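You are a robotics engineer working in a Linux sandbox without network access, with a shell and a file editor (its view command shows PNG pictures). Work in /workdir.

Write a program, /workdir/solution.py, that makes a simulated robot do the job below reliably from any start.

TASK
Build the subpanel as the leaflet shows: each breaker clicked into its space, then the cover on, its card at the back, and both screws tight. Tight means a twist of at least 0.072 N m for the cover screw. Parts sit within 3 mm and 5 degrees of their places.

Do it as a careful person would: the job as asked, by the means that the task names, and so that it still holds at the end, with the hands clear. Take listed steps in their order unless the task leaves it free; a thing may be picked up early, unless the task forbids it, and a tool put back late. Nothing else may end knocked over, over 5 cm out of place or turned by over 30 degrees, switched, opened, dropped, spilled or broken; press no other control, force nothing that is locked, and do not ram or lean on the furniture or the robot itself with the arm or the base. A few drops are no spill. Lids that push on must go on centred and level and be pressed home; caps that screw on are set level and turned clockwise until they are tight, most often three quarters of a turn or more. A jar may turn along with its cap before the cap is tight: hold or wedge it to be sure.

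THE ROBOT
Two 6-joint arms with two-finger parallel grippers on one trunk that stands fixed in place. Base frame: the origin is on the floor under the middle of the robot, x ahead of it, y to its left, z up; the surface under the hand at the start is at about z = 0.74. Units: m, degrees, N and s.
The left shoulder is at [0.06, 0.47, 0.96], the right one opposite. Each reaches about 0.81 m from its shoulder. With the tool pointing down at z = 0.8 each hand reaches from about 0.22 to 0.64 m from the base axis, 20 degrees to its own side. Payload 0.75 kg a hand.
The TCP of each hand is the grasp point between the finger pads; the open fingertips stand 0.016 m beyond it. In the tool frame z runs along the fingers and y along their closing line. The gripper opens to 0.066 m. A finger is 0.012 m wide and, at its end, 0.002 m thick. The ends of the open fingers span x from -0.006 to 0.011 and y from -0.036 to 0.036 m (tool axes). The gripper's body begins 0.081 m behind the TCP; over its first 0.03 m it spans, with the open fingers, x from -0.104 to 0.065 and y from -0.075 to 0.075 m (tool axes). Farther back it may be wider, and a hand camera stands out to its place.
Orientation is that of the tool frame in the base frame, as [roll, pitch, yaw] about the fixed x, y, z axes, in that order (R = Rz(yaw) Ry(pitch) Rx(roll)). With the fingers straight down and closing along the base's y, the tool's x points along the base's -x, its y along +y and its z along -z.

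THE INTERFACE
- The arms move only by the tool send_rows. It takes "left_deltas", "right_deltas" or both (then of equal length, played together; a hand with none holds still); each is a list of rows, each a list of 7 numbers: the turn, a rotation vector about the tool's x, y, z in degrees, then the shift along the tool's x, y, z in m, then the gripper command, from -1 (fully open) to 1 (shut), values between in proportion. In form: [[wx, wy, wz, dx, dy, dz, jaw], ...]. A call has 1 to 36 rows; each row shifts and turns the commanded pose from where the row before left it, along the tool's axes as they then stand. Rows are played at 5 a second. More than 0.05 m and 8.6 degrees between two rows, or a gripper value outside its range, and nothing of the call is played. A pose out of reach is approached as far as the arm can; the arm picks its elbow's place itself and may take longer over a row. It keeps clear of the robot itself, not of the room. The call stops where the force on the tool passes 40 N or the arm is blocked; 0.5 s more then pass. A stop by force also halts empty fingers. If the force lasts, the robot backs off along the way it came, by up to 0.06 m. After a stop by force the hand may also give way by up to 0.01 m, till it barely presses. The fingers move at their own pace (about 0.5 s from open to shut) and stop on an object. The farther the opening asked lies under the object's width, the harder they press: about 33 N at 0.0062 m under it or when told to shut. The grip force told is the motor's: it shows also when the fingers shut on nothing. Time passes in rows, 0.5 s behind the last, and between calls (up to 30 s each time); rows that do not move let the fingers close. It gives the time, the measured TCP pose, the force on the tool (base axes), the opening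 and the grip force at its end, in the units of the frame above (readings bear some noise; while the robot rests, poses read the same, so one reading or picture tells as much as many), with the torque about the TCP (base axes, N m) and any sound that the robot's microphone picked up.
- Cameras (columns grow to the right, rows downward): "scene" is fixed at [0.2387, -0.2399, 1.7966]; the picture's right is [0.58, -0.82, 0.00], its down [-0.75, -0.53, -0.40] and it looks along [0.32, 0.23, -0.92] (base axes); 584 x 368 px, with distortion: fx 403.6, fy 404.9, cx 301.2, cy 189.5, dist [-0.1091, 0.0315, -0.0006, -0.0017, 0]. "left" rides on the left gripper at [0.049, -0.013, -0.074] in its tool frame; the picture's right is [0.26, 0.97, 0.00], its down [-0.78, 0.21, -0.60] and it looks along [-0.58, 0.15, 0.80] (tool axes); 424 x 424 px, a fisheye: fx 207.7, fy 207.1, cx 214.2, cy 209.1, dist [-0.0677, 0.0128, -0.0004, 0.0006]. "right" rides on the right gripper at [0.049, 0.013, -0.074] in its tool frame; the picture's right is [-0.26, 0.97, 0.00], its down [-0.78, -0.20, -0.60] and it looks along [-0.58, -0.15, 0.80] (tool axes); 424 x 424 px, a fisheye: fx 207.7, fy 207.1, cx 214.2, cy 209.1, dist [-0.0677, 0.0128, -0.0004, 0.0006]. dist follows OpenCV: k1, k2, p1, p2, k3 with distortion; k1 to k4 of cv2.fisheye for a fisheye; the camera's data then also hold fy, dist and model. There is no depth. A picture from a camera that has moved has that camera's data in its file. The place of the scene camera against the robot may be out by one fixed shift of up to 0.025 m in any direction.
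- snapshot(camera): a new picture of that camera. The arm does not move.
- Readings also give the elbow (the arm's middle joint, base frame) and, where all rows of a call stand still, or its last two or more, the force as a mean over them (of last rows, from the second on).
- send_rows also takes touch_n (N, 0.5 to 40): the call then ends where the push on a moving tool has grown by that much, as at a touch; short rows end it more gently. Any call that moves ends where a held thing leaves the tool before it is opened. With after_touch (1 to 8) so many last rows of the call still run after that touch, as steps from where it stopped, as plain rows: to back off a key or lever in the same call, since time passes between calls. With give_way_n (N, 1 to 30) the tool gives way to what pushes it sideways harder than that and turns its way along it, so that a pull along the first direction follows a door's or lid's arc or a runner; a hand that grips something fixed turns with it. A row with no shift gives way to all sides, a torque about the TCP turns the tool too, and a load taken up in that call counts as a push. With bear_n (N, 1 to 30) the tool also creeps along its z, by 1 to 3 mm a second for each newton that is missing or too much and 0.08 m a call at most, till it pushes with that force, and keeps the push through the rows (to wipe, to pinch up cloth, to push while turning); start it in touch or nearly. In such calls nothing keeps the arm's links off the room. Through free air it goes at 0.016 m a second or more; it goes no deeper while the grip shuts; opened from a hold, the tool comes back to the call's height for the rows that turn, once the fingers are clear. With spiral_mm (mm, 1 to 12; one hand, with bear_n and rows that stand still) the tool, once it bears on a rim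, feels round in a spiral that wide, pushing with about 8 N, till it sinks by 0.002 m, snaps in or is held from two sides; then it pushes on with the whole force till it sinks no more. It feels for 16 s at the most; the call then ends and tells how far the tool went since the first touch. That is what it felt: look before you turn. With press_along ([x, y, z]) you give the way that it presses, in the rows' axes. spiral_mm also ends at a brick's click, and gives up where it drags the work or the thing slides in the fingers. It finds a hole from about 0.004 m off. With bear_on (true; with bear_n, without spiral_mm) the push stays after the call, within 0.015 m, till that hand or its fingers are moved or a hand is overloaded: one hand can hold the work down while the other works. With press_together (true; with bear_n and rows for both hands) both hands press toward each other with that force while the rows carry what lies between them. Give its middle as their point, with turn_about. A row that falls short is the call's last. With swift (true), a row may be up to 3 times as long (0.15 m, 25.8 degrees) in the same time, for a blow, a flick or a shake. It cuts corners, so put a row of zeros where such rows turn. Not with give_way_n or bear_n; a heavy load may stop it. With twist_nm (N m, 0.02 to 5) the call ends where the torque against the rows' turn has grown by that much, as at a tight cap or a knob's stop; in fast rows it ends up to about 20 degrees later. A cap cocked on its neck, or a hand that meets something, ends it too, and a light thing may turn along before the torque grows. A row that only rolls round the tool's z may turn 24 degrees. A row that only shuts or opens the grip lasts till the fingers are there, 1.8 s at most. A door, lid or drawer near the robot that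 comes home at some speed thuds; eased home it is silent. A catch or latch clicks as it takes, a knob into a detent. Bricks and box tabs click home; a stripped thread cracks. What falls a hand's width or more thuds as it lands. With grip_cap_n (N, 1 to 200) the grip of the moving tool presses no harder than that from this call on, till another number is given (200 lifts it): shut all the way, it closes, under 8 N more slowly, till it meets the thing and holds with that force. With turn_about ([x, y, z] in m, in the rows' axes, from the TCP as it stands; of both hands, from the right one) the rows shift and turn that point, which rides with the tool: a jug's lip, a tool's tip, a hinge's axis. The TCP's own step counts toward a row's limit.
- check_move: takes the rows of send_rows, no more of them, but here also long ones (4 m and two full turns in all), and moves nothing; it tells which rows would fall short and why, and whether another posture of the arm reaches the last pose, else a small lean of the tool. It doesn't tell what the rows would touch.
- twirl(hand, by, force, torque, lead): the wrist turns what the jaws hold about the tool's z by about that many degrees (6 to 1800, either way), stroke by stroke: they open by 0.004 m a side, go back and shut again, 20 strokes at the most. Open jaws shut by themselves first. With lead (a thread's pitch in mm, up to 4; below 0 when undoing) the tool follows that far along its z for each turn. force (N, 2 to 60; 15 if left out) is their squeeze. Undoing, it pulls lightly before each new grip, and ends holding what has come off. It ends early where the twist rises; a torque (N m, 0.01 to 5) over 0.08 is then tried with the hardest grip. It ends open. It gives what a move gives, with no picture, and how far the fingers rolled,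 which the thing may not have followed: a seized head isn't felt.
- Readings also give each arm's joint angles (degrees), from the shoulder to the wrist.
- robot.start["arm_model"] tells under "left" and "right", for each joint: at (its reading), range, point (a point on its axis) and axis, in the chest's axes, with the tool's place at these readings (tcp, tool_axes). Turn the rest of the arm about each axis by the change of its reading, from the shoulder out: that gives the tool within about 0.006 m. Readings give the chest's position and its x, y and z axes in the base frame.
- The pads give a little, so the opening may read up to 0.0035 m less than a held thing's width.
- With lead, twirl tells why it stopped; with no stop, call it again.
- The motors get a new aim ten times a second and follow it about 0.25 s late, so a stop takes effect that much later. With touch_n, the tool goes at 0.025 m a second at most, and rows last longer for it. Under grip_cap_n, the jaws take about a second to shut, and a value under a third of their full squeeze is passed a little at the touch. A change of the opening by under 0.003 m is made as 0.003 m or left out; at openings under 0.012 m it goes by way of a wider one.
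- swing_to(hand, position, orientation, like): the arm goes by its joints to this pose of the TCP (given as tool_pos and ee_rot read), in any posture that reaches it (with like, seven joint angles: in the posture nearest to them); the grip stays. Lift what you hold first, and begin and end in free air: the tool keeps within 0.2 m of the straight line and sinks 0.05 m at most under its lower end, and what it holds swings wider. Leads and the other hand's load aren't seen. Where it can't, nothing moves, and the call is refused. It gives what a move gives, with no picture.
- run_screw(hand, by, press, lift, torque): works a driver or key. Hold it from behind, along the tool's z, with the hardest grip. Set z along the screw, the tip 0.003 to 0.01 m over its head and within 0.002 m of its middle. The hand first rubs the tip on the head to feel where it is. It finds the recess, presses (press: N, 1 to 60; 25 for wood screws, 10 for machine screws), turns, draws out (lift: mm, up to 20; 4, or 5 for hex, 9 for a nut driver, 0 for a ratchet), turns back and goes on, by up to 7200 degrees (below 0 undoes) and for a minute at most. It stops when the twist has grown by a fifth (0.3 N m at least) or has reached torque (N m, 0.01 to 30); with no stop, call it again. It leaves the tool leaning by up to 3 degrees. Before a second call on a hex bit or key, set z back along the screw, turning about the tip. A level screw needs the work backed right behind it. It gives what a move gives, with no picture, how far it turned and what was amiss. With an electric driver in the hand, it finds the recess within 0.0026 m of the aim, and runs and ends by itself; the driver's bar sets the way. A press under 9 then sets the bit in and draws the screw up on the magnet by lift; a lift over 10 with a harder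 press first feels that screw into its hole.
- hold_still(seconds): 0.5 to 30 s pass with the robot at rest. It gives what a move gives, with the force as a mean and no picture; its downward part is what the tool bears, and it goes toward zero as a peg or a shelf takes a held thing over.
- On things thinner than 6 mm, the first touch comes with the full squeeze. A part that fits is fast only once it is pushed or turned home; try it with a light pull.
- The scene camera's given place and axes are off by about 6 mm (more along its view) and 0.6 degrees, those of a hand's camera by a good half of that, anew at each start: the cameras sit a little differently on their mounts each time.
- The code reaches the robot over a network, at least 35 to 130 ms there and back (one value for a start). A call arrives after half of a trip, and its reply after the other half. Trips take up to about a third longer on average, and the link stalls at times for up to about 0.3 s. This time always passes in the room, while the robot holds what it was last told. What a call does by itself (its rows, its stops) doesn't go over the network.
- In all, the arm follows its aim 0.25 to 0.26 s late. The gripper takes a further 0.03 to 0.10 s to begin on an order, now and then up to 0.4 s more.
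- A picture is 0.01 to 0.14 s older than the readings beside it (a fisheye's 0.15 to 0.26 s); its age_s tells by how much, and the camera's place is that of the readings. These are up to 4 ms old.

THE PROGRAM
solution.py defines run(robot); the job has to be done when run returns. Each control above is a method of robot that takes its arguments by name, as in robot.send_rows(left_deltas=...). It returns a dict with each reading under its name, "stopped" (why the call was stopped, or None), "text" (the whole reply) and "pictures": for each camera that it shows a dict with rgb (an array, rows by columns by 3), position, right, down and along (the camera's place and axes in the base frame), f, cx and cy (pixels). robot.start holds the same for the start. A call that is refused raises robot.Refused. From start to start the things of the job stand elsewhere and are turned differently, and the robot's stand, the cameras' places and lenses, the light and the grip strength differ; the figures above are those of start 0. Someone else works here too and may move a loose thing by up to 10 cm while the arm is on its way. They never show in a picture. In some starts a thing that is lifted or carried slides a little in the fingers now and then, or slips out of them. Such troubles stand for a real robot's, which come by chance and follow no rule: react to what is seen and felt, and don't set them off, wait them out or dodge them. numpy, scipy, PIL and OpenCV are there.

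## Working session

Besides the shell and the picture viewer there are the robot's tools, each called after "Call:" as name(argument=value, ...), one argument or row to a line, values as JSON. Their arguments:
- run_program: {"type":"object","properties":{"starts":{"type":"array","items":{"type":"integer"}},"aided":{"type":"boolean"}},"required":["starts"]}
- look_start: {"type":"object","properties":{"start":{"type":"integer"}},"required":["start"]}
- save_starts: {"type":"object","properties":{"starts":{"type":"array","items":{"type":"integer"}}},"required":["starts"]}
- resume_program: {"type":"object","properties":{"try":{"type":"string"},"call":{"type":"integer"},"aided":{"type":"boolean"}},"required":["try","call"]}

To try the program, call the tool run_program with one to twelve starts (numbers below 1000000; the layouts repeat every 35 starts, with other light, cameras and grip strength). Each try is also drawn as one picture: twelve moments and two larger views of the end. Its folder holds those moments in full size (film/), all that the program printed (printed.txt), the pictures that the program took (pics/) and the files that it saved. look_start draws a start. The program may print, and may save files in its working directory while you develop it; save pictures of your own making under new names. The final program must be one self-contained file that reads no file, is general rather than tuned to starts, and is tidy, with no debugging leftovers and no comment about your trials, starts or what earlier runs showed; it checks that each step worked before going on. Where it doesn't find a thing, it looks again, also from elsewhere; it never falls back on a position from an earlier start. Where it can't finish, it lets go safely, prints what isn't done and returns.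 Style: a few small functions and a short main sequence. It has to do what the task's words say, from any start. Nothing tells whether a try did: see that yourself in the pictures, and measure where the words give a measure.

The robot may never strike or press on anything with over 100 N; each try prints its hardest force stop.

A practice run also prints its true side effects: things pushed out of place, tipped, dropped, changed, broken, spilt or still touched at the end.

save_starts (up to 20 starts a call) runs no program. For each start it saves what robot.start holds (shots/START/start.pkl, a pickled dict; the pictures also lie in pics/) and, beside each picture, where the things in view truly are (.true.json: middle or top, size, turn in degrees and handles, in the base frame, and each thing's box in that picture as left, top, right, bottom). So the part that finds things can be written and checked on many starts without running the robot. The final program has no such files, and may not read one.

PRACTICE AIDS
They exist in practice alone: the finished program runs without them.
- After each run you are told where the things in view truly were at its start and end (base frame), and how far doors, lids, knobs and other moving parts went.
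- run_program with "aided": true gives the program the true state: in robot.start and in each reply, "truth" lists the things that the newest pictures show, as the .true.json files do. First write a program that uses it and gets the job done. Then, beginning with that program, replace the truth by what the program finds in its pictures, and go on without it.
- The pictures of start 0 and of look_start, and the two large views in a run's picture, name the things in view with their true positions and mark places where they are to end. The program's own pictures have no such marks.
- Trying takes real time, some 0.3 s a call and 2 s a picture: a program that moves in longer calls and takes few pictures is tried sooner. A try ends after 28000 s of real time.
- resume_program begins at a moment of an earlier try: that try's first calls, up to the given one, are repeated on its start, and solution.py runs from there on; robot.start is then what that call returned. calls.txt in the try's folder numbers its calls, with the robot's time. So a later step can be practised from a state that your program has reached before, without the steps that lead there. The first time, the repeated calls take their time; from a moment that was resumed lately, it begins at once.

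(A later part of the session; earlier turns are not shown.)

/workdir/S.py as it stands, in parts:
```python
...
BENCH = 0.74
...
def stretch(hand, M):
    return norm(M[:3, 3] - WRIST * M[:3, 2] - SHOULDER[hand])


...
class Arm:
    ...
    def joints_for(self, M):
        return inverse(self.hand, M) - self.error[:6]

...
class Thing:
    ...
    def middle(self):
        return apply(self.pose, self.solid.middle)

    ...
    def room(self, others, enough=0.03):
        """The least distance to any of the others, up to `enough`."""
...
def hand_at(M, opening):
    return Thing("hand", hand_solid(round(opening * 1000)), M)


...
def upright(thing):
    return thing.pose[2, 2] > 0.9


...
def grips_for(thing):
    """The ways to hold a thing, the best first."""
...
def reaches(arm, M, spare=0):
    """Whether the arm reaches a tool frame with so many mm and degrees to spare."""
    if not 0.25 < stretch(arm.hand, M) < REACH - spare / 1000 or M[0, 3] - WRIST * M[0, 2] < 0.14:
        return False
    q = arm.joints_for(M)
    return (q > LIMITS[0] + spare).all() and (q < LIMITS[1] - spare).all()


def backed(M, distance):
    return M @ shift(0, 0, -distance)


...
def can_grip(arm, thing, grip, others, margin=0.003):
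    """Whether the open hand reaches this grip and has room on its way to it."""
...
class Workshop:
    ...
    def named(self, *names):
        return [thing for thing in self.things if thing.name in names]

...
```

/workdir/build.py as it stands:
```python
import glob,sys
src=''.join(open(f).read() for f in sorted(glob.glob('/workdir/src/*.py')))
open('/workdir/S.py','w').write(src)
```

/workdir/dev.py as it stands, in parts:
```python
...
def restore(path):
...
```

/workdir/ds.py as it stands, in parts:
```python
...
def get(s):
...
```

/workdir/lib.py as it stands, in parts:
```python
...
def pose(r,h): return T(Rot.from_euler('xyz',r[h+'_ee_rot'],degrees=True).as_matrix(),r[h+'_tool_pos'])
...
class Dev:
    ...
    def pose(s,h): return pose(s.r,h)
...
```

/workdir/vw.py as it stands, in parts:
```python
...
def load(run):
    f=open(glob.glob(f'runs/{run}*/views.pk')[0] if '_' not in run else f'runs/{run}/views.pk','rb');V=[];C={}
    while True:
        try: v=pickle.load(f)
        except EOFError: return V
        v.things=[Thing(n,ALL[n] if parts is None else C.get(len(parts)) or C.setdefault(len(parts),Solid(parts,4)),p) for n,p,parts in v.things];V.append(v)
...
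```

```bash
cd /workdir; cat src/i_arrange.py src/j_breakers.py src/k_cover.py src/l_screws.py
```

```text
# ---------------------------------------------------------------- arranging the bench

STATION = shift(0.32, -0.085, BENCH)
LOOSE = COLOURS + ("driver", "screw")
PINCHED = np.array([0.003, 0.003, 0.0005, 0.2, 0.2, 8])
TOP_GRIP = leaning(60.3 * Z, X, [0], 43, 15)[1]


def nearest_first(shop, thing):
    return sorted(shop.arms, key=lambda arm: norm(thing.middle - SHOULDER[arm.hand]))


def move(shop, thing, ups, good, keep_out=(), home=None):
    """Sets a thing down at a place that `good` accepts, if a hand can; tells whether it did."""
    others, grips = shop.others(thing), grips_for(thing)
    for arm in shop.arms if thing.name in ("driver", "screw") else nearest_first(shop, thing):
        spots = free_spots(others + list(keep_out), thing.middle[:2] if home is None else home[arm.hand])
        spots = spots[abs(spots[:, 1] - shop.middle) < 0.56]
        spots = spots[norm((spots - SHOULDER["right"])[:, :2], axis=1) < {ready: 0.58, passed_over: 0.69}.get(good, 2)]
        for pair in zip(grips[::2], grips[1::2]):
            for grip in sorted(pair, key=lambda grip: strain(arm, thing.pose @ grip.frame)):
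                for up in ups if can_grip(arm, thing, grip, others) else ():
                    place = find_place(arm, thing, grip, up, others, spots,
                                       lambda place: good(shop, place, others, 0.01), list(keep_out))
                    if place:
                        put(shop, arm, thing, take(shop, arm, thing, grip), place)
                        return True
    return False


def drag(shop, arm, thing, grip, goal):
    """Slides a thing over the bench by a grip, in short stretches with a look after each."""
    approach(shop, arm, thing, grip)
    lead = np.zeros(3)
    for _ in range(8 if abs(arm.grip(0) - grip.width) < min(0.005, 0.7 * grip.width) else 0):
        away = gap(thing.pose, goal) * [1, 1, 0, 0, 0, 1]
        if norm(away[:2]) < 0.01 and abs(away[5]) < 12:
            break
        M = nudged(thing.pose, away / max(1, norm(away[:2]) / 0.09, abs(away[5]) / 30)) @ grip.frame
        held = inv(arm.tool) @ thing.pose
        arm.line(shift(*lead) @ M, 0.012, free=False)
        lead = np.clip((lead + M[:3, 3] - arm.tool[:3, 3]) * [0.7, 0.7, 0], -0.02, 0.02)
        log("drag lead", lead, arm.force)
        thing.pose = levelled(arm.tool @ held, BENCH)
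        confirm(shop, arm.look(), thing, PINCHED, about=shift(*arm.tool[:3, 3]))
    arm.press([arm.tool], np.zeros(3))
    let_go(arm, grip)
    confirm(shop, arm.look(), thing)


def draw_near(shop, thing):
    """Draws a thing toward a shoulder with the fingertips, on it or behind it; tells whether there was a way."""
    arm, others = nearest_first(shop, thing)[0], shop.others(thing)
    inward, opening = unit((SHOULDER[arm.hand] - thing.middle) * [1, 1, 0]), 0.0
    if thing.name == "cover":
        tip = max(apply(thing.pose, np.array([(x, y, SHEET) for x in (-50, 50) for y in (-75, 75)]) / 1000), key=inward.dot)
    elif thing.name == "screw":
        tip, opening = apply(thing.pose, 0.0135 * Z) - 0.016 * inward - 0.003 * Z, 0.008
    else:
        tip = apply(thing.pose, 0.036 * Z) + thing.solid.half[1] * Z
    for length, veer, lean in itertools.product((0.09, 0.05), (0, 25, -25, 50, -50, 70, -70), (20, 35, 50, 60)):
        way = shift(*rot(Z, veer) @ inward * length)
        M = pointing(arm.hand, tip, lean) @ inv(TIP)
        M = lifted(M, tip[2] - hand_at(M, opening).lowest)
        if (all(reaches(arm, F, 10) and hand_at(F, opening).room(others) > 0.005 for F in between(M, way @ M, 0.03) + [M])
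                and not in_the_way(others, thing, way @ thing.pose, 0.005)):
            arm.grip(opening)
            travel(shop, arm, lifted(M, 0.025))
            advance(arm, lifted(M, 0.01))
            if arm.line(M, 0.004, free=False):
                arm.press([M] * 3 + between(M, way @ M, 0.006), -(3.5 + 1.6 * WEIGHTS.get(thing.name, 1.0)) * Z)
            log("drawn", thing.name, gap(way @ M, arm.tool) * [1000, 1000, 1000, 1, 1, 1], arm.force)
            arm.line(raised(arm.hand, arm.tool, 0.03), free=False)
            survey(shop)
            return True
    return False


def ready(shop, breaker, others, margin=0.003):
    """Whether a breaker stands where the right hand can take it from above."""
    return (upright(breaker) and reaches(shop.right, breaker.pose @ TOP_GRIP.frame, 1000 * margin)
            and can_grip(shop.right, breaker, TOP_GRIP, others, margin))


def passed_over(shop, breaker, others, margin=0.003):
    """Whether a breaker stands where the right hand can take it by leaning."""
    return upright(breaker) and any(
        reaches(shop.right, breaker.pose @ grip.frame, 1000 * margin) and can_grip(shop.right, breaker, grip, others, margin)
        for grip in nose_grips(breaker, [35]))


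def handy(shop, thing, others, margin=0.003):
    """Whether a thing lies so that it is easily taken again."""
    arm = nearest_first(shop, thing)[0]
    grips = nose_grips(thing, [35 if upright(thing) else 55]) if thing.name in COLOURS else grips_for(thing)[:2]
    return any(reaches(arm, thing.pose @ grip.frame, 20) and can_grip(arm, thing, grip, others, margin) for grip in grips)


def put_aside(shop, thing, keep_out):
    if thing.name == "driver":
        return any(move(shop, thing, [None], good, keep_out, {"left": (0.1, 0.6), "right": (0.15, -0.7)})
                   for good in (driver_grip, handy))
    if thing.name == "screw":
        return move(shop, thing, [None], handy, keep_out, {"left": (0.45, 0), "right": (0.42, -0.5)})
    return move(shop, thing, [Z], ready, keep_out) or move(shop, thing, [Z, None, -Y, Y], handy, keep_out)


def make_room(shop, thing, keep_out=()):
    """Takes the nearest neighbour that can be moved away from a thing."""
    around = zone([thing.at(shift(x, y, 0) @ thing.pose) for x, y in itertools.product((-0.08, 0.08), repeat=2)])
    near = [other for other in shop.named(*LOOSE) if other is not thing and other.room([around]) < 0.01]
    return any(put_aside(shop, other, [around, *keep_out]) for other in sorted(near, key=lambda other: other.room([thing], 0.2)))


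def clear_away(shop, keep_out):
    """Moves as many loose things as it can out of some spaces."""
    for _ in range(12):
        blocking = [thing for thing in shop.named(*LOOSE) if thing.room(keep_out) < 0.012]
        if not (any(put_aside(shop, thing, keep_out) for thing in blocking)
                or any(make_room(shop, thing, keep_out) for thing in blocking)):
            return


def stand_ready(shop, colour):
    """A breaker of this colour that stands ready for the right hand."""
    for _ in range(8):
        breakers = sorted(shop.named(colour), key=lambda thing: norm(thing.middle - SHOULDER["right"]))
        lying = [breaker for breaker in breakers if not upright(breaker)]
        for breaker in breakers:
            if ready(shop, breaker, shop.others(breaker)):
                return breaker
        if not (any(move(shop, breaker, [Z], ready) for breaker in breakers)
                or any(move(shop, breaker, [Z], passed_over) for breaker in breakers
                       if not passed_over(shop, breaker, shop.others(breaker)))
                or any(move(shop, breaker, [Z], handy) for breaker in lying)
                or any(move(shop, breaker, [None, Z, -Y, Y], handy) for breaker in breakers
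                       if not handy(shop, breaker, shop.others(breaker)))
                or any(make_room(shop, breaker) for breaker in breakers)
                or any(draw_near(shop, breaker) for breaker in lying)):
            break
    raise Setback(f"no {colour} breaker can be taken")


def station_box(shop):
    """Draws the box by its front wall to where both arms can work on it."""
    for _ in range(4):
        box = shop.one("box")
        away = gap(box.pose, STATION)
        if norm(away[:2]) < 0.015 and abs(away[5]) < 14:
            return
        way = between(box.pose, STATION, 0.012, 1)
        options = [(arm, grip) for grip in leaning((-78.5, 0, 54), X, (25, 35, 45), 2.5, 22) for arm in shop.arms
                   if all(reaches(arm, F @ grip.frame, 4) for F in [box.pose] + way)
                   and reaches(arm, backed(box.pose @ grip.frame, 0.035))]
        if not options:
            break
        arm, grip = min(options, key=lambda option: sum(strain(option[0], F @ option[1].frame) for F in (box.pose, STATION)))
        hands = [hand_at(backed(F @ grip.frame, back), grip.opening) for F in (box.pose, STATION) for back in (0, 0.035)]
        clear_away(shop, [zone([box] + [box.at(shift(0, y, 0) @ STATION) for y in (-0.03, 0.04)]), zone(hands)])
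        if in_the_way(shop.named(*LOOSE), box, STATION, 0):
            break
        drag(shop, arm, box, grip, STATION)
    raise Setback("the box cannot be drawn near")


# ---------------------------------------------------------------- the breakers

ORDER = (("green", 1.5), ("red", 3), ("blue", 4), ("yellow", 5), ("red", 6), ("blue", 7), ("red", 8))
NUDGES = np.array([(0, 0), (0, 0.6), (0, -0.6), (0.8, 0.3), (-0.8, -0.3), (0, 0), (0, 1), (0, -1), (1, -0.5), (-1, 0.5)]) / 1000
SEATED = np.array([0.002, 0.002, 0.002, 2, 2, 2])


def build_in(shop, part, place):
    """Makes a part a piece of the box."""
    box = shop.one("box")
    pieces = [(paint, apply(place, np.divide(corners, 1000)) * 1000) for paint, corners in part.solid.parts]
    box.solid = Solid(box.solid.parts + pieces, 4)
    shop.use_up(part)
    next(other for other in shop.kit if other.name == "box").solid = box.solid


def sight_in(shop, arm, part, grip, guesses=()):
    """Corrects the box's pose and the grip on a part from one picture."""
    view = arm.look()
    grip = held_as(shop, arm, view, part, grip)
    confirm(shop, view, shop.one("box"), guesses=guesses)
    return grip


def press_home(arm, M):
    """Presses straight down toward a tool frame, harder while nothing gives way; tells whether it clicked."""
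    snaps, force = arm.snaps, 0
    while arm.snaps == snaps and force < 38:
        height = arm.tool[2, 3] - M[2, 3]
        pushed = arm.press([lifted(M, max(0, height - 0.002))], -force * Z)
        log(f"press {force}", arm.force, (gap(M, arm.tool) * [1000, 1000, 1000, 1, 1, 1]).round(1))
        if not pushed or force > 11 and height > 0.007 and arm.tool[2, 3] - M[2, 3] > 0.007:
            break
        force = force / 2 if arm.tool[2, 3] - M[2, 3] < height - 0.003 else force + 4
    arm.press([arm.tool], np.zeros(3))
    return arm.snaps > snaps


def click_in(shop, breaker, grip, seat):
    """Lowers the held breaker beside its neighbour and presses it home; tells whether it clicked."""
    arm, box = shop.right, shop.one("box")

    def hover(x, y, height, within):
        M = box.pose @ shift(x, y, height) @ seat @ grip.frame
        done = arm.line(M, 0.006) and arm.settle(M, within, 4) < 5
        note(shop, None, breaker, f"down {height}", arm.force, M @ inv(grip.frame), arm.tool @ inv(grip.frame))
        return done
    grip = sight_in(shop, arm, breaker, grip, guesses=ONE_SPACE_OFF)
    if not (hover(0, -0.004, 0.07, 1.5) and hover(0, -0.001, 0.018, 0.8)):
        return False
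    for x, y in NUDGES[:5]:
        grip = sight_in(shop, arm, breaker, grip)
        if not hover(x, y, 0.014, 0.4):
            break
        if press_home(arm, box.pose @ shift(x, y, 0) @ seat @ grip.frame):
            return True
        arm.line(lifted(box.pose @ seat @ grip.frame, 0.018), 0.003, free=False)
    return False


def insert_breaker(shop, colour, space):
    station_box(shop)
    arm, breaker, box = shop.right, stand_ready(shop, colour), shop.one("box")
    seat = shift(0, 0.0254 * (4.5 - space), 0.013)
    take(shop, arm, breaker, TOP_GRIP)
    travel(shop, arm, box.pose @ shift(0, -0.004, 0.09) @ seat @ TOP_GRIP.frame, [(breaker, TOP_GRIP)])
    for _ in range(2):
        if click_in(shop, breaker, TOP_GRIP, seat):
            let_go(arm, TOP_GRIP)
            breaker.pose = box.pose @ seat
            confirm(shop, arm.look(), breaker, SEATED)
            return build_in(shop, breaker, seat)
        arm.line(raised(arm.hand, arm.tool, 0.07), 0.006)
    raise Setback(f"the {colour} breaker does not click in")


# ---------------------------------------------------------------- the cover

LID = shift(0, 0, 0.0645)
HANGING = np.array([0.005, 0.005, 0.005, 3, 3, 3])
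STANDING = np.array([0.005, 0.005, 0.002, 0.5, 0.5, 3])


def light_enough(shop, cover):
    """Whether the cover lies so near the left shoulder that this can lift it."""
    return norm((cover.middle - SHOULDER["left"])[:2]) < 0.54 or cover.middle[2] > BENCH + 0.025


def lid_grip(shop, cover, others, margin=0.003):
    """A grip with which the left hand can both take the cover and set it on the box, or None."""
    arm, seat = shop.left, shop.one("box").pose @ LID
    for grip in leaning(TAB, X, (40, 30), 10.6, 20) if light_enough(shop, cover) else ():
        M = seat @ grip.frame
        if (M[1, 2] < 0 and reaches(arm, M, 5) and reaches(arm, lifted(M, 0.04), 5)
                and reaches(arm, cover.pose @ grip.frame, 1000 * margin) and can_grip(arm, cover, grip, others, margin)):
            return grip
    return None


def slide_cover(shop, cover):
    """Slides the cover by its tab toward the left shoulder; tells whether there was a way."""
    arm, others = shop.left, shop.others(cover)
    for spot, grip in itertools.product(((0.47, 0.28), (0.5, 0.36), (0.45, 0.22), (0.54, 0.3)), grips_for(cover)):
        goal = resting(cover, np.r_[spot, 0], 0)
        if (can_grip(arm, cover, grip, others) and can_grip(arm, goal, grip, others, 0.01)
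                and not in_the_way(others, cover, goal.pose, 0.01)):
            drag(shop, arm, cover, grip, goal.pose)
            return True
    return False


def fetch_cover(shop):
    """Brings the cover to where it can be lifted onto the box; gives it with the grip for that."""
    for _ in range(6):
        cover = shop.one("cover")
        grip = lid_grip(shop, cover, shop.others(cover))
        if grip:
            return cover, grip
        if light_enough(shop, cover):
            moved = move(shop, cover, [Z], lid_grip, home={"left": (0.44, 0.3), "right": (0.5, 0)})
        else:
            moved = slide_cover(shop, cover)
        if not (moved or make_room(shop, cover) or draw_near(shop, cover)):
            break
    raise Setback("the cover cannot be taken")


def watch_box(shop):
    """Leaves the right hand where its camera sees the box, clear of the cover and the left hand to come."""
    arm, box = shop.right, shop.one("box")
    seat = box.pose @ LID
    coming = [Thing("cover", COVER, lifted(seat, height) @ shift(0, -0.02, 0)) for height in (0, 0.04, 0.08)]
    M = next((M for M in vantages(arm, apply(seat, (0, -0.06, 0)), 0.21, shop.things + coming)
              if apply(inv(seat), hand_at(M, OPEN).middle)[1] < -0.2), None)
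    if M is None:
        raise Setback("the box cannot be watched")
    arm.grip(OPEN)
    travel(shop, arm, M)
    arm.rest()
    arm.parked = True
    confirm(shop, arm.look(), box, STANDING, ONE_SPACE_OFF)


def watched(shop, cover, grip):
    """The grip on the cover as both cameras show it."""
    arm = shop.left
    held_as(shop, arm, arm.look(), cover, grip)
    view, before = shop.right.look(), cover.pose
    match = refine(cover, [view], shop.things + [hand_at(arm.tool, arm.opening)], HANGING, reach=(16, 6, 3))
    note(shop, view, cover, "watched", match, before)
    log("  off", gap(shop.one("box").pose @ LID, cover.pose) * [1000, 1000, 1000, 1, 1, 1])
    if match < 0.3:
        raise Setback("the cover is not seen over the box")
    return grip._replace(frame=inv(cover.pose) @ arm.tool)


def off_seat(shop, cover):
    """How far the cover's worst corner is from its place on the box."""
    return abs(apply(inv(shop.one("box").pose @ LID) @ cover.pose, COVER.corners) - COVER.corners).max()


def lower_cover(shop, cover, grip):
    """Taps the held cover on the box till it drops over the rim and the breakers; tells whether it did."""
    arm, seat = shop.left, shop.one("box").pose @ LID
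    for height in (0.035, 0.016):
        seen = watched(shop, cover, grip)
        advance(arm, lifted(seat @ seen.frame, height))
    for x, y in np.vstack([NUDGES[:1], NUDGES]):
        M = seat @ shift(x, y, 0) @ watched(shop, cover, grip).frame
        arm.settle(lifted(M, 0.012), 0.4, 5)
        log("hover", gap(M, arm.tool) * [1000, 1000, 1000, 1, 1, 1], arm.force)
        for height in (0.006, 0.001, -0.003):
            arm.line(lifted(M, height), 0.002, free=False)
            log("  tap", height, gap(M, arm.tool) * [1000, 1000, 1000, 1, 1, 1], arm.force)
            if arm.tool[2, 3] - M[2, 3] > height + 0.0035:
                break
        seen = watched(shop, cover, grip)
        if off_seat(shop, cover) < 0.003:
            return True
        arm.line(lifted(seat @ seen.frame, 0.015), 0.003, free=False)
    return False


def seated(shop, cover):
    """Whether a close look shows the cover down on the box at all four corners."""
    box = shop.one("box")
    if off_seat(shop, cover) > 0.012:
        return False
    views = look_round(shop, apply(box.pose, (0, 0, 0.07)), 0.2, 3)
    box.pose = levelled(box.pose, BENCH)
    for thing, loose in ((cover, HANGING), (box, STANDING), (cover, HANGING)):
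        match = refine(thing, views, shop.things, loose)
    for view in views:
        note(shop, view, cover, "seated", match, box.pose @ LID)
    return match > 0.3 and off_seat(shop, cover) < 0.003


def put_cover_on(shop):
    for _ in range(4):
        if seated(shop, shop.one("cover")):
            return build_in(shop, shop.one("cover"), LID)
        station_box(shop)
        cover, grip = fetch_cover(shop)
        watch_box(shop)
        take(shop, shop.left, cover, grip)
        travel(shop, shop.left, lifted(shop.one("box").pose @ LID @ grip.frame, 0.055), [(cover, grip)])
        if not lower_cover(shop, cover, grip):
            break
        let_go(shop.left, grip)
    raise Setback("the cover does not go down on the box")


# ---------------------------------------------------------------- the screws

NARROW = 0.016
TAPS = np.array([(0, 0), (0.8, 0), (-0.8, 0), (0, 0.9), (0, -0.9), (1.6, 0), (-1.6, 0), (1, 1.5), (-1, -1.5), (-1, 1.5), (1, -1.5)]) / 1000


def hole(side):
    """Where in the box a screw's hole meets the cover's face."""
    return LID @ shift(0, side * BOSS / 1000, SHEET / 1000)


def over_hole(shop, grip, side):
    """A screw's frame in the box, tip on the cover's face, that gives the right hand the most room with this grip."""
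    arm, box, options = shop.right, shop.one("box"), []
    for yaw in range(0, 360, 5):
        M = box.pose @ hole(side) @ frame(rot(Z, yaw)) @ grip.frame
        if reaches(arm, lifted(M, 0.02), 5) and reaches(arm, lifted(M, -0.01), 5):
            room = hand_at(lifted(M, -0.009), NARROW).room(shop.named("box", "stand", "leaflet"), 0.002)
            options.append((-room, strain(arm, M), yaw))
    if not options or min(options)[0] > 0.002:
        raise Setback("the hand does not reach the screw hole")
    log("facing", min(options), arm.joints_for(box.pose @ hole(side) @ frame(rot(Z, min(options)[2])) @ grip.frame))
    return hole(side) @ frame(rot(Z, min(options)[2]))


def screw_grip(shop, screw, others, margin=0.003):
    """A grip from which the right hand's camera looks along the screw, or None."""
    grips = [grip for grip in (grips_for(screw) if upright(screw) else screw_grips(43))[1::2]
             if reaches(shop.right, screw.pose @ grip.frame, 1000 * margin) and can_grip(shop.right, screw, grip, others, margin)]
    return min(grips, key=lambda grip: strain(shop.right, screw.pose @ grip.frame), default=None)


def fetch_screw(shop):
    """A screw that lies fit to be taken, with the grip for it."""
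    for _ in range(6):
        screws = shop.named("screw")
        for screw in screws:
            grip = screw_grip(shop, screw, shop.others(screw))
            if grip:
                return screw, grip
        if not (any(move(shop, screw, [None], screw_grip, home={"left": (0.5, 0), "right": (0.46, -0.42)}) for screw in screws)
                or any(make_room(shop, screw) for screw in screws) or any(draw_near(shop, screw) for screw in screws)):
            break
    raise Setback("no screw can be taken")


def tap_in(arm, M):
    """Lowers a held screw on its hole and sweeps its tip about while it sinks; tells whether it went in."""
    def depth():
        return M[2, 3] - arm.tool[2, 3]
    arm.line(lifted(M, 0.002), 0.002, free=False)
    arm.settle(lifted(M, 0.002), 0.5, 3)
    log("hover", gap(M, arm.tool) * [1000, 1000, 1000, 1, 1, 1], arm.force)
    for aim in (0.002, 0.004, 0.006, 0.008):
        arm.line(lifted(M, -aim), 0.001, free=False)
        if depth() < aim - 0.001:
            arm.send([arm.command + [0, 0, 0, 0, 0, 4 * np.sin(np.radians(angle))] for angle in range(30, 361, 30)])
        log("  tap", aim, gap(M, arm.tool) * [1000, 1000, 1000, 1, 1, 1], arm.force)
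        if depth() < aim - 0.0025:
            break
    return depth() > 0.0055


def enter_screw(shop, side):
    arm, box, (screw, grip) = shop.right, shop.one("box"), fetch_screw(shop)
    grip = take(shop, arm, screw, grip)
    place = over_hole(shop, grip, side) @ grip.frame
    travel(shop, arm, lifted(box.pose @ place, 0.02), [(screw, grip)])
    for height in (0.008, 0.004):
        sight_in(shop, arm, screw, grip)
        advance(arm, lifted(box.pose @ place, height), 0.004)
    onward = unit((box.pose @ place)[:3, 2] * [1, 1, 0])
    for along, across in TAPS:
        M = shift(*along * onward + across * np.cross(Z, onward)) @ box.pose @ place
        if tap_in(arm, M):
            let_go(arm, grip._replace(opening=NARROW))
            note(shop, arm.look(), screw.at(box.pose @ hole(side) @ shift(0, 0, -0.011)), "entered")
            shop.screws[side] = "entered"
            return shop.use_up(screw)
        arm.line(lifted(arm.tool, M[2, 3] + 0.004 - arm.tool[2, 3]), 0.002, free=False)
        sight_in(shop, arm, screw, grip)
    raise Setback("the screw does not find its hole")


def twirl(arm, M):
    """Pinches a screw's head and turns it clockwise; gives the angle and whether it met resistance."""
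    if norm(gap(arm.tool, M)[:2]) > 0.003:
        arm.line(lifted(M, 0.012))
    arm.line(M, 0.004)
    arm.settle(M, 0.8, 4)
    a = gap(M, arm.tool)[:3] * 1000
    start, pinched = arm.q[5], abs(arm.grip(0) - 0.0075) < 0.002
    w = arm.opening
    free = pinched and arm.send([arm.command + ROLL * angle for angle in range(50, 301, 50)], twist_nm=0.09)
    angle = arm.q[5] - start
    log("twirl", a.round(1), w, round(angle), free, (gap(M, arm.tool)[:3] * 1000).round(1), round(arm.twist, 2), (arm.reply["stopped"] or "")[30:60])
    arm.grip(NARROW)
    if not free:
        arm.line(lifted(arm.tool, 0.012), 0.004, free=False)
    arm.follow([arm.q - ROLL * back for back in np.linspace(0, angle, 8)[1:]])
    return angle, not free


def run_down(shop, side):
    """Runs an entered screw down with the fingertips till its head meets the cover."""
    arm, box, turned, stops = shop.right, shop.one("box"), 0, 0

    def over(height):
        return pointing(arm.hand, (box.pose @ hole(side))[:3, 3] + (0.0175 + height) * Z, roll=-150)
    arm.grip(NARROW)
    travel(shop, arm, over(0.03))
    confirm(shop, arm.look(), box)
    advance(arm, over(0.014))
    arm.settle(over(0.014), 1, 3)
    while turned < 2700 and stops < (2 if turned > 1900 else 4):
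        confirm(shop, arm.look(), box)
        angle, stopped = twirl(arm, over(0))
        turned, stops = turned + angle, stops + stopped
    arm.line(over(0.04))
    note(shop, arm.look(), Thing("screw", SCREW, box.pose @ hole(side) @ shift(0, 0, -0.0185)), "run down", turned)
    shop.screws[side] = "down" if turned > 20 else "loose"
    if shop.screws[side] == "loose":
        shop.kit.append(Thing("screw", SCREW, np.eye(4)))
        raise Setback("a screw is not in its hole")
```

```bash
cd /workdir; cat src/m_driver.py
```

```text
# ---------------------------------------------------------------- the screwdriver

POINT = -0.102 * Z
PADS = shift(0.005, 0, 0.004)
DRIVING_Y = -0.185
STROKE = 170
BEARING = 7
TIGHT = 0.22
AIMS = np.array([(0, 0), (0, 0), (0, 2), (0, -2), (2, 0), (-2, 0)]) / 1000


def push_box(shop):
    """Pushes the closed box along by its left wall, till the right hand reaches both screws with the driver."""
    arm = shop.left
    for _ in range(4):
        box = shop.one("box")
        way = shift(0, DRIVING_Y - box.pose[1, 3], 0)
        if way[1, 3] > -0.025:
            return
        grip = min(pinches((0, 138.5, 35), rot(X, -50) @ -Z, X, 0, 66), key=lambda grip: strain(arm, box.pose @ grip.frame))
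        clear_away(shop, [zone([box, box.at(box.pose @ way @ way), hand_at(backed(box.pose @ grip.frame, 0.035), OPEN)])])
        arm.grip(OPEN)
        travel(shop, arm, backed(box.pose @ grip.frame, 0.035))
        arm.line(box.pose @ way @ grip.frame, 0.006, free=False)
        log("pushed", gap(box.pose @ way @ grip.frame, arm.tool) * [1000, 1000, 1000, 1, 1, 1], arm.force)
        box.pose = box.pose @ shift(0, apply(inv(box.pose @ grip.frame), arm.tool[:3, 3]) @ grip.frame[1, :3], 0)
        arm.line(backed(arm.tool, 0.04), free=False)
        travel(shop, shop.right, next(vantages(shop.right, apply(box.pose, (0, 0, 0.07)), 0.22, shop.things)))
        confirm(shop, shop.right.look(), box, SEEN_BEFORE * 2, AROUND)
    raise Setback("the box cannot be pushed along")


def driver_grip(shop, driver, others, margin=0.003):
    """A grip on the handle in which the right hand leans toward the driver's point, or None."""
    grips = [grip for tilt in (45, 35, 25) for toward in [rot(Y, -tilt) @ -X] for grip in sorted(
        pinches(63 * Z + 9 * toward, toward, Y, 32, 14), key=lambda grip: strain(shop.right, driver.pose @ grip.frame))]
    return next((grip for grip in grips if reaches(shop.right, driver.pose @ grip.frame, 1000 * margin)
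                 and can_grip(shop.right, driver, grip, others, margin)), None)


def fetch_driver(shop):
    for _ in range(4):
        driver = shop.one("driver")
        grip = driver_grip(shop, driver, shop.others(driver))
        if grip:
            return driver, grip
        if not move(shop, driver, [None], driver_grip, home={"left": (0.5, 0), "right": (0.45, -0.5)}):
            break
    raise Setback("the screwdriver cannot be taken")


def swivelled(grip, degrees):
    """The grip once the thing has turned about the fingers' closing line."""
    return grip._replace(frame=grip.frame @ PADS @ frame(rot(Y, -degrees)) @ inv(PADS))


def point_at(place, R, grip):
    """The tool frame, turned by R, that has the held driver's point at a place."""
    return frame(R, place - R @ apply(inv(grip.frame), POINT))


def straighten(shop, driver, grip):
    """Swivels the held driver against the box's end wall till its point is on the hand's axis; gives the new grip."""
    arm, box, (x, _, z) = shop.right, shop.one("box"), apply(inv(grip.frame), POINT)
    R, wall = box.pose[:3, :3] @ rot(Z, -90 * np.sign(x)) @ DOWN, apply(box.pose, (0, -0.141, 0.045))
    grips = [swivelled(grip, angle) for angle in np.linspace(0, -heading((z, x)), int(abs(x) / 0.005) + 2)]
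    travel(shop, arm, point_at(wall - 0.025 * box.pose[:3, 1], R, grip), [(driver, grip)])
    check_hold(arm, driver, grip)
    arm.carried, arm.swivelled = [(driver, grips[-1])], True
    path = between(arm.tool, point_at(wall, R, grip), 0.005) + [point_at(wall, R, grip) for grip in grips]
    arm.follow([arm.joints_for(M) for M in path], free=False)
    arm.line(shift(*-0.04 * box.pose[:3, 1]) @ arm.tool, free=False)
    return grips[-1]


def black_point(view, guess):
    """Where, level with a guess, the driver's black point shows against the bench."""
    places = guess + grid(-0.025, 0.025, -0.025, 0.025, 0.0004, 0).reshape(-1, 3)
    side, light = unit(np.cross(Z, guess - view.camera[:3, 3])), view.tones[..., 0].copy()

    def shade(across, heights):
        offsets = [(a * side + z * Z) / 1000 for a, z in itertools.product(across, heights)]
        return sample(light, view.pixels(places[:, None] + offsets)).mean(1)
    contrast = np.min([shade([0], (-5, -7)), shade([5], (0, 4)), shade([-5], (0, 4))], axis=0) - shade((-1, 0, 1), (1, 3, 5))
    near = norm(places - places[contrast.argmax()], axis=1) < 0.005
    return np.average(places[near], axis=0, weights=np.maximum(contrast[near] - 0.7 * contrast.max(), 1e-9))


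def watch_point(shop, driver, grip, spot):
    """The circle that the left camera sees the driver's point run as the wrist rolls: its radius and its height."""
    arm, length = shop.right, apply(inv(grip.frame), POINT)[2]
    shown = [pointing("right", spot + length * Z, roll=roll) for roll in (135, 45, -45, -135)]
    around = shop.others(driver) + [hand_at(M, arm.opening) for M in shown]
    M = next((M for M in vantages(shop.left, spot + 0.02 * Z, 0.15, around) if hand_at(M, OPEN).middle[1] > spot[1] + 0.06), None)
    if M is None:
        return None
    travel(shop, shop.left, M)
    shop.left.parked = True
    travel(shop, arm, shown[0], [(driver, grip)])
    turns, offsets = [], []
    for M in shown:
        arm.line(M, 0.027)
        arm.rest()
        check_hold(arm, driver, grip)
        axis, view = apply(arm.tool, length * Z), shop.left.look()
        turns += list(np.c_[arm.tool[:2, :2], np.eye(2)])
        offsets += list((black_point(view, axis) - axis)[:2])
        note(shop, view, driver.at(arm.tool @ inv(grip.frame)), "side")
    park(shop, arm)
    park(shop, shop.left)
    circle, sight_line = np.linalg.lstsq(turns, offsets, rcond=None)[0], axis - view.camera[:3, 3]
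    longer = circle[2:] @ sight_line[:2] * sight_line[2] / (sight_line[:2] @ sight_line[:2])
    log("circle", circle * 1000, (turns @ circle - offsets) * 1000, "length", length * 1000, longer * 1000, sight_line, arm.opening)
    return np.r_[circle[:2], length + longer] if abs(turns @ circle - offsets).max() < 0.002 else None


def find_point(shop, driver, grip):
    """The grip on the driver, with its point measured and near the hand's axis."""
    for x, y in ((0.16, 0.03), (0.17, -0.01), (0.15, 0.06)) * 2:
        if abs(apply(inv(grip.frame), POINT)[0]) > 0.012:
            grip = straighten(shop, driver, grip)
        before, point = apply(inv(grip.frame), POINT), watch_point(shop, driver, grip, apply(shop.one("box").pose, (x, y, 0.035)))
        if point is not None:
            R = Rotation.align_vectors([PADS[:3, 3] - point], [Z])[0].as_matrix()
            grip = grip._replace(frame=shift(*POINT) @ inv(frame(R, point)))
            if abs(point[0]) < 0.012 and abs(point - before)[2] < 0.006:
                return grip
    raise Setback("the screwdriver's point is not seen")


class Driving:
    """The held driver upright over a screw. Only the shoulder raises and lowers it, so that its point keeps its way."""

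    def __init__(self, shop, driver, grip, side):
        self.arm, self.driver, self.grip, self.slack, self.touched = shop.right, driver, grip, np.zeros(6), False
        self.point, self.head = inv(grip.frame) @ shift(*POINT), shop.one("box").pose @ hole(side)
        self.yaw = min(range(0, 360, 3), key=lambda yaw: abs(self.arm.joints_for(self.over(0.02, yaw=yaw))[5] + STROKE / 2))
        travel(shop, self.arm, self.over(0.03, yaw=self.yaw), [(driver, grip)])
        driver.pose = self.arm.tool @ inv(grip.frame)
        confirm(shop, self.arm.look(), shop.one("box"))
        self.head = shop.one("box").pose @ hole(side) @ shift(0, 0, 0.003)

    def over(self, height, offset=(0, 0), yaw=0):
        return self.head @ frame(rot(Z, yaw), (*offset, height)) @ inv(self.point)

    @property
    def height(self):
        return (self.arm.tool @ self.point)[2, 3] - self.head[2, 3]

    def dip(self, height, slack=0.0):
        """Takes the point to a height over the head; gives by how much the shoulder fell short."""
        goal = self.arm.q + LIFT * (height - self.height) / self.arm.jacobian(self.point)[2, 1]
        self.arm.follow(np.linspace(self.arm.q, goal, 3)[1:], slack, free=False)
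        return slack + LIFT * (goal - self.arm.q)

    def aim(self, offset):
        """Sets the point on a way that the shoulder alone will take down to the head."""
        arm, M = self.arm, self.over(0, offset, self.yaw)
        way = arm.jacobian(self.point)[:3, 1]
        arm.line(shift(*0.028 * way / way[2]) @ M, 0.006)
        self.slack = self.dip(0.008 if self.touched else 0.012, self.dip(0.018))
        weight = np.diag([1000, 1000, 0, 0.3, 0.3, 0.1])
        weight[:2, 2] = -1000 * way[:2] / way[2]
        arm.settle(M, 0.6, 8, self.point, weight, JOINT_SETS[JOINT_SETS[:, 1] == 0])
        log("aimed", np.multiply(offset, 1000), (weight @ gap(M @ self.point, arm.tool @ self.point)).round(1), round(self.height * 1000, 1), self.slack[1].round(2))

    def bear(self, angle, place=None):
        """Bears down while it turns the driver clockwise with its point kept at a place."""
        arm, J = self.arm, self.arm.jacobian(self.point)
        path = np.linspace(arm.q, arm.q + ROLL * angle, int(abs(angle) / 8) + 2)[1:]
        path[:, 1] -= COMPLIANCE[1] * BEARING * np.degrees(J[2, 1])
        for q in path if angle else ():
            M = forward(arm.hand, q * (1 - LIFT) + arm.q * LIFT + arm.error[:6]) @ self.point
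            q[[0, 4]] += np.linalg.solve(J[:2, [0, 4]], place - M[:2, 3])
        arm.follow(path, self.slack, free=False)
        check_hold(arm, self.driver, self.grip)

    def tighten(self, offset):
        """Sets the point on the head, turns it and draws it out; tells whether the screw got tight."""
        arm, heights, twists = self.arm, [1, 1], [0, 0]
        self.aim(offset)
        while len(heights) < 12 and -0.012 < self.height < heights[-2] - 0.0008:
            heights.append(self.height)
            self.bear(0)
        start, place, T = arm.q[5], (arm.tool @ self.point)[:2, 3], []
        log("  set", (np.array(heights[2:] + [self.height]) * 1000).round(1), ((place - self.head[:2, 3]) * 1000).round(1), arm.force)
        self.head, self.touched = lifted(self.head, max(self.height, 0) if self.touched else self.height), True
        while arm.q[5] - start < STROKE + 40 * (twists[-1] > 0.08) and min(twists[-2:]) < TIGHT:
            self.bear(25 if twists[-1] < 0.08 else 5, place)
            twists.append(arm.twist)
            T.append(f"{arm.q[5] - start:.0f}:{arm.twist:.2f}/{self.height * 1000:.1f}")
        for _ in range(5):
            if arm.twist > 0.09:
                self.bear(-2.5, place)
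        log("  turn", *T, "unwound", round(arm.q[5] - start), round(arm.twist, 2), arm.opening, arm.force, (((arm.tool @ self.point)[:2, 3] - place) * 1000).round(1))
        self.dip(0.02)
        return min(twists[-2:]) > TIGHT


def lay_down(shop, arm, driver, grip, place):
    """Sets the swivelled driver's point on the bench and lowers the hand till the grip is as it was at first."""
    M, side, now = place.pose @ grip.frame, np.sign(apply(inv(grip.frame), POINT)[0]), arm.carried[0][1]
    spot = apply(place.pose, POINT) * [1, 1, 0] + BENCH * Z
    path = [point_at(spot, M[:3, :3], swivelled(now, side * angle)) for angle in range(-6, 90, 2)]
    path = [F for F in path if F[2, 3] > M[2, 3] + 0.001]
    travel(shop, arm, lifted(path[0], 0.02), arm.carried)
    arm.follow([arm.joints_for(F) for F in between(arm.tool, path[0], 0.005) + path], free=False)
    log("laid", gap(path[-1], arm.tool) * [1000, 1000, 1000, 1, 1, 1], arm.force)
    let_go(arm, grip)
    driver.pose = place.pose
    confirm(shop, arm.look(), driver, 2 * SEEN_BEFORE, AROUND)


def tighten_screws(shop):
    driver, grip = fetch_driver(shop)
    take(shop, shop.right, driver, grip)
    for side in (1, -1) * 3:
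        if shop.screws[side] != "tight":
            grip = find_point(shop, driver, grip)
            work = Driving(shop, driver, grip, side)
            if any(work.tighten(offset) for offset in AIMS):
                shop.screws[side] = "tight"
    set_down(shop)
    if set(shop.screws.values()) != {"tight"}:
        raise Setback("a screw does not get tight")


def screw_cover(shop):
    for side in shop.screws:
        if shop.screws[side] == "loose":
            enter_screw(shop, side)
    push_box(shop)
    for side in shop.screws:
        if shop.screws[side] == "entered":
            run_down(shop, side)
    checkpoint(shop, "down")
    tighten_screws(shop)
```

```bash
cd /workdir; export OMP_NUM_THREADS=1; python3 build.py; cat > t_f.py <<'E'
import sys,time
import dev
from dev import *
for s in (12,5,19,21):
    shop=dev.restore(f'035_start{s}/cp_in-1')
    print('start',s,'middle',shop.middle,[(t.name,t.middle.round(3).tolist()) for t in shop.things])
    arm=shop.right
    print('blocked',len(arm.blocked))
    for screw in shop.named('screw'):
        others=shop.others(screw)
        print('screw',screw.middle,'axis',screw.pose[:3,2],'up',upright(screw))
        for g in grips_for(screw):
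            M=screw.pose@g.frame
            r=reaches(arm,M),reaches(arm,backed(M,.035))
            h=hand_at(M,g.opening)
            if r[0] or stretch('right',M)<0.62:
                print('  ',round(stretch('right',M),3),arm.joints_for(M).round(0),r,round(h.lowest-BENCH,4),[(o.name,round(h.room([o])*1000,1)) for o in others if h.room([o])<0.006],can_grip(arm,screw,g,others))
E
python3 t_f.py 2>&1 | cut -c1-260 | head -100
```

```text
start 12 middle -0.047441621048234156 [('box', [0.325, -0.084, 0.788]), ('leaflet', [0.832, -0.093, 0.875]), ('driver', [0.279, -0.569, 0.755]), ('stand', [0.042, 0.0, 0.78]), ('holder', [0.601, -0.377, 0.75]), ('screw', [0.724, -0.388, 0.744])]
blocked 0
screw [ 0.7235 -0.3881  0.7435] axis [-0.5255  0.8394  0.1392] up False
start 5 middle -0.057819466239036506 [('box', [0.32, -0.088, 0.788]), ('leaflet', [0.833, -0.112, 0.874]), ('stand', [0.042, 0.0, 0.78]), ('holder', [0.595, -0.388, 0.75]), ('screw', [0.686, -0.372, 0.744])]
blocked 0
screw [ 0.6858 -0.372   0.7435] axis [-0.2745 -0.9515  0.1392] up False
   0.59 [-3. 70. 38. 42. 66. 89.] (np.False_, np.True_) 0.0005 [] False
   0.59 [ -3.  70.  37.  42.  67. -90.] (np.False_, np.True_) 0.0005 [] False
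   0.607 [  3.  80.  11.  16.  82. 110.] (False, False) 0.0009 [] False
   0.609 [  4.  80.  11.  16.  82. -70.] (False, False) 0.0009 [] False
start 19 middle -0.15119765650977274 [('box', [0.318, -0.096, 0.788]), ('leaflet', [0.856, -0.208, 0.874]), ('driver', [0.275, -0.57, 0.755]), ('stand', [0.042, 0.0, 0.78]), ('holder', [0.611, -0.498, 0.75]), ('screw', [0.621, -0.481, 0.76])]
blocked 0
screw [ 0.6213 -0.4814  0.76  ] axis [0. 0. 1.] up True
   0.443 [  9.  41.  97. -79.  26. 108.] (np.True_, np.True_) 0.0206 [('holder', np.float64(1.6))] False
   0.44 [  9.  41.  98. -81.  26. -69.] (np.True_, np.True_) 0.0206 [('holder', np.float64(1.6))] False
   0.42 [   3.   38.  103. -114.   10.  123.] (np.False_, np.False_) 0.0206 [('holder', np.float64(1.6))] False
   0.416 [   3.   38.  104. -120.   10.  -51.] (np.False_, np.False_) 0.0206 [('holder', np.float64(1.6))] False
   0.421 [  -4.   38.  103.  109.   10. -120.] (np.False_, np.False_) 0.0206 [('holder', np.float64(1.6))] False
   0.417 [ -4.  39. 104. 114.  11.  54.] (np.False_, np.False_) 0.0206 [('holder', np.float64(1.6))] False
   0.443 [ -10.   41.   97.   75.   27. -106.] (np.True_, np.True_) 0.0206 [('holder', np.float64(1.6))] False
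   0.44 [-10.  41.  98.  77.  27.  72.] (np.True_, np.True_) 0.0206 [('holder', np.float64(1.6))] False
   0.483 [ -14.   47.   85.   59.   45. -106.] (np.True_, np.True_) 0.0206 [('holder', np.float64(1.6))] False
   0.481 [-14.  47.  86.  59.  45.  72.] (np.True_, np.True_) 0.0206 [('holder', np.float64(1.6))] False
   0.531 [ -15.   54.   68.   48.   64. -110.] (np.True_, np.True_) 0.0206 [('holder', np.float64(1.6))] False
   0.531 [-16.  55.  68.  48.  64.  70.] (np.True_, np.True_) 0.0206 [('holder', np.float64(1.6))] False
   0.582 [ -15.   66.   43.   40.   85. -113.] (np.True_, np.True_) 0.0206 [('holder', np.float64(1.6))] False
   0.583 [-15.  67.  42.  40.  86.  67.] (np.False_, np.True_) 0.0206 [('holder', np.float64(1.6))] False
   0.58 [ 14.  66.  44. -43.  85. 115.] (np.True_, np.True_) 0.0206 [('holder', np.float64(1.6))] False
   0.582 [ 14.  67.  43. -43.  85. -65.] (np.True_, np.True_) 0.0206 [('holder', np.float64(1.6))] False
   0.53 [ 14.  54.  69. -51.  63. 112.] (np.True_, np.True_) 0.0206 [('holder', np.float64(1.6))] False
   0.53 [ 15.  55.  69. -51.  63. -67.] (np.True_, np.True_) 0.0206 [('holder', np.float64(1.6))] False
   0.482 [ 13.  46.  86. -63.  44. 109.] (np.True_, np.True_) 0.0206 [('holder', np.float64(1.6))] False
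   0.48 [ 13.  47.  86. -63.  44. -70.] (np.True_, np.True_) 0.0206 [('holder', np.float64(1.6))] False
start 21 middle -0.05338323594492929 [('box', [0.319, -0.077, 0.788]), ('leaflet', [0.854, -0.083, 0.874]), ('driver', [0.275, -0.574, 0.755]), ('stand', [0.042, 0.0, 0.78]), ('holder', [0.55, -0.389, 0.75]), ('screw', [0.546, -0.368, 0.76])]
blocked 0
screw [ 0.5464 -0.3682  0.76  ] axis [0. 0. 1.] up True
   0.361 [   5.   32.  118.  128.   17. -145.] (np.True_, np.True_) 0.0206 [('holder', np.float64(1.6))] False
   0.357 [  4.  32. 119. 130.  18.  33.] (np.True_, np.True_) 0.0206 [('holder', np.float64(1.6))] False
   0.39 [  -2.   35.  111.   89.   30. -127.] (np.True_, np.True_) 0.0206 [('holder', np.float64(1.6))] False
   0.387 [ -2.  35. 111.  90.  30.  51.] (np.True_, np.True_) 0.0206 [('holder', np.float64(1.6))] False
   0.434 [  -5.   40.  100.   67.   45. -123.] (np.True_, np.True_) 0.0206 [('holder', np.float64(1.6))] False
   0.433 [ -6.  40. 100.  67.  45.  56.] (np.True_, np.True_) 0.0206 [('holder', np.float64(1.6))] False
   0.483 [  -6.   46.   85.   53.   61. -125.] (np.True_, np.True_) 0.0206 [('holder', np.float64(1.6))] False
   0.484 [-7. 47. 85. 53. 61. 55.] (np.True_, np.True_) 0.0206 [('holder', np.float64(1.6))] False
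   0.533 [  -5.   54.   68.   43.   78. -129.] (np.True_, np.True_) 0.0206 [('holder', np.float64(1.6))] False
   0.535 [-5. 55. 67. 43. 79. 51.] (np.True_, np.True_) 0.0206 [('holder', np.float64(1.6))] False
   0.576 [  -2.   64.   47.   35.   96. -135.] (np.True_, np.True_) 0.0206 [('holder', np.float64(1.6))] False
   0.579 [-3. 66. 45. 35. 97. 45.] (np.True_, np.False_) 0.0206 [('holder', np.float64(1.6))] False
   0.611 [   1.   82.   11.   30.  120. -140.] (False, False) 0.0206 [('holder', np.float64(1.6))] False
   0.614 [  1.  82.  11.  30. 120.  39.] (False, False) 0.0206 [('holder', np.float64(1.6))] False
   0.592 [ 23.  70.  35. -27. 105. 134.] (np.False_, False) 0.0206 [('holder', np.float64(1.6))] False
   0.596 [ 23.  72.  32. -27. 106. -47.] (np.False_, False) 0.0206 [('holder', np.float64(1.6))] False
   0.552 [ 26.  58.  60. -34.  86. 127.] (np.True_, np.True_) 0.0206 [('holder', np.float64(1.6))] False
   0.555 [ 26.  59.  58. -34.  86. -52.] (np.True_, np.True_) 0.0206 [('holder', np.float64(1.6))] False
   0.505 [ 28.  50.  78. -43.  68. 122.] (np.True_, np.True_) 0.0206 [('holder', np.float64(1.6))] False
   0.506 [ 28.  50.  78. -43.  69. -57.] (np.True_, np.True_) 0.0206 [('holder', np.float64(1.6))] False
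   0.455 [ 28.  42.  94. -55.  52. 119.] (np.True_, np.True_) 0.0206 [('holder', np.float64(1.6))] False
   0.454 [ 28.  43.  94. -55.  52. -60.] (np.True_, np.True_) 0.0206 [('holder', np.float64(1.6))] False
   0.407 [ 25.  37. 107. -72.  36. 120.] (np.True_, np.True_) 0.0206 [('holder', np.float64(1.6))] False
   0.405 [ 26.  37. 107. -73.  36. -58.] (np.True_, np.True_) 0.0206 [('holder', np.float64(1.6))] False
   0.371 [  20.   33.  115. -102.   22.  130.] (np.True_, np.True_) 0.0206 [('holder', np.float64(1.6))] False
   0.368 [  21.   33.  116. -104.   22.  -47.] (np.True_, np.True_) 0.0206 [('holder', np.float64(1.6))] False
   0.354 [  13.   31.  120. -160.   13.  166.] (np.False_, np.False_) 0.0206 [('holder', np.float64(1.6))] False
   0.35 [  13.   31.  120. -161.   14.  -13.] (np.False_, np.False_) 0.0206 [('holder', np.float64(1.6))] False
```

```bash
cd /workdir; export OMP_NUM_THREADS=1; cat ds.py; cat > t_f.py <<'E'
import json,numpy as np,glob
S={'l':np.array([.06,.47]),'r':np.array([.06,-.47])}
for s in range(35):
    T={}
    for f in glob.glob(f'shots/{s}/pics/*.true.json'):
        j=json.load(open(f)); j=j if isinstance(j,list) else j.get('things',j)
        for t in j: T[(t['name'],tuple(t['centre']))]=t
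    out=[]
    for (n,c),t in T.items():
        if n=='cover screw':
            r=[np.linalg.norm(np.array(c[:2])-S[k]) for k in 'rl']
            out.append(f"({c[0]:.2f},{c[1]:.2f}) {min(r):.3f}{'rl'[int(np.argmin(r))]}{'^' if c[2]>.75 else ''}")
    print(s,*out,end=' | ')
E
python3 t_f.py
```

```text
"""survey data set: get(s) -> views, things (without holder/screws), truth of holder and screws"""
from dv import *
import sys,time,os,glob
ALL={**SOLIDS,'screw':SCREW,'holder':HOLDER,'stand':STAND}
def get(s):
    if isinstance(s,str) or s>23:
        V,m,e,T,th,kit=pickle.load(open(f'runs/{s if isinstance(s,str) else f"033_start{s}/survey0"}.pkl','rb'))
    else:
        V,m,e,T=pickle.load(open(f'v/sv{s}.pkl','rb'));th=pickle.load(open(f'v/found{s}.pkl','rb'))
    th=[Thing(t.name,t.solid if t.name=='box' and len(t.solid.parts)>len(BOX.parts) else ALL[t.name],t.pose) for t in th if t.name not in('screw','holder','stand')]
    U={}
    for t in T: U[t['name'],tuple(np.round(t['centre'],2))]=t
    return V,th,list(U.values())
def named(T,n): return [t for t in T if t['name']==n]
if __name__=='__main__':
  for s in range(35):
    V,th,T=get(s);b=[t for t in th if t.name=='box'][0]
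    print(s,'L' if any(t.name=='leaflet' for t in th) else '-',len(th),b.middle[:2].round(2),'H',*[(np.round(t['centre'][:2],3).tolist(),round(t['yaw'])) for t in named(T,'cover screw holder')],'S',*[np.round(t['centre'],3).tolist() for t in named(T,'cover screw')])
0 | 1 | 2 | 3 | 4 | 5 (0.48,-0.48) 0.418r | 6 (0.51,-0.33) 0.473r | 7 (0.47,-0.31) 0.441r | 8 (0.45,-0.44) 0.395r | 9 (0.50,-0.30) 0.476r | 10 (0.48,-0.47) 0.416r (0.57,-0.51) 0.510r | 11 | 12 | 13 (0.49,-0.35) 0.452r | 14 (0.53,-0.43) 0.475r (0.57,-0.39) 0.517r | 15 (0.53,-0.39) 0.477r | 16 | 17 | 18 | 19 (0.62,-0.48) 0.562r^ | 20 (0.74,-0.39) 0.683r | 21 | 22 | 23 | 24 | 25 (0.60,-0.42) 0.538r (0.51,-0.45) 0.448r | 26 | 27 | 28 | 29 | 30 (0.55,-0.26) 0.533r (0.42,-0.20) 0.445r | 31 | 32 (0.48,-0.37) 0.435r | 33 (0.54,-0.32) 0.501r | 34 | 
```

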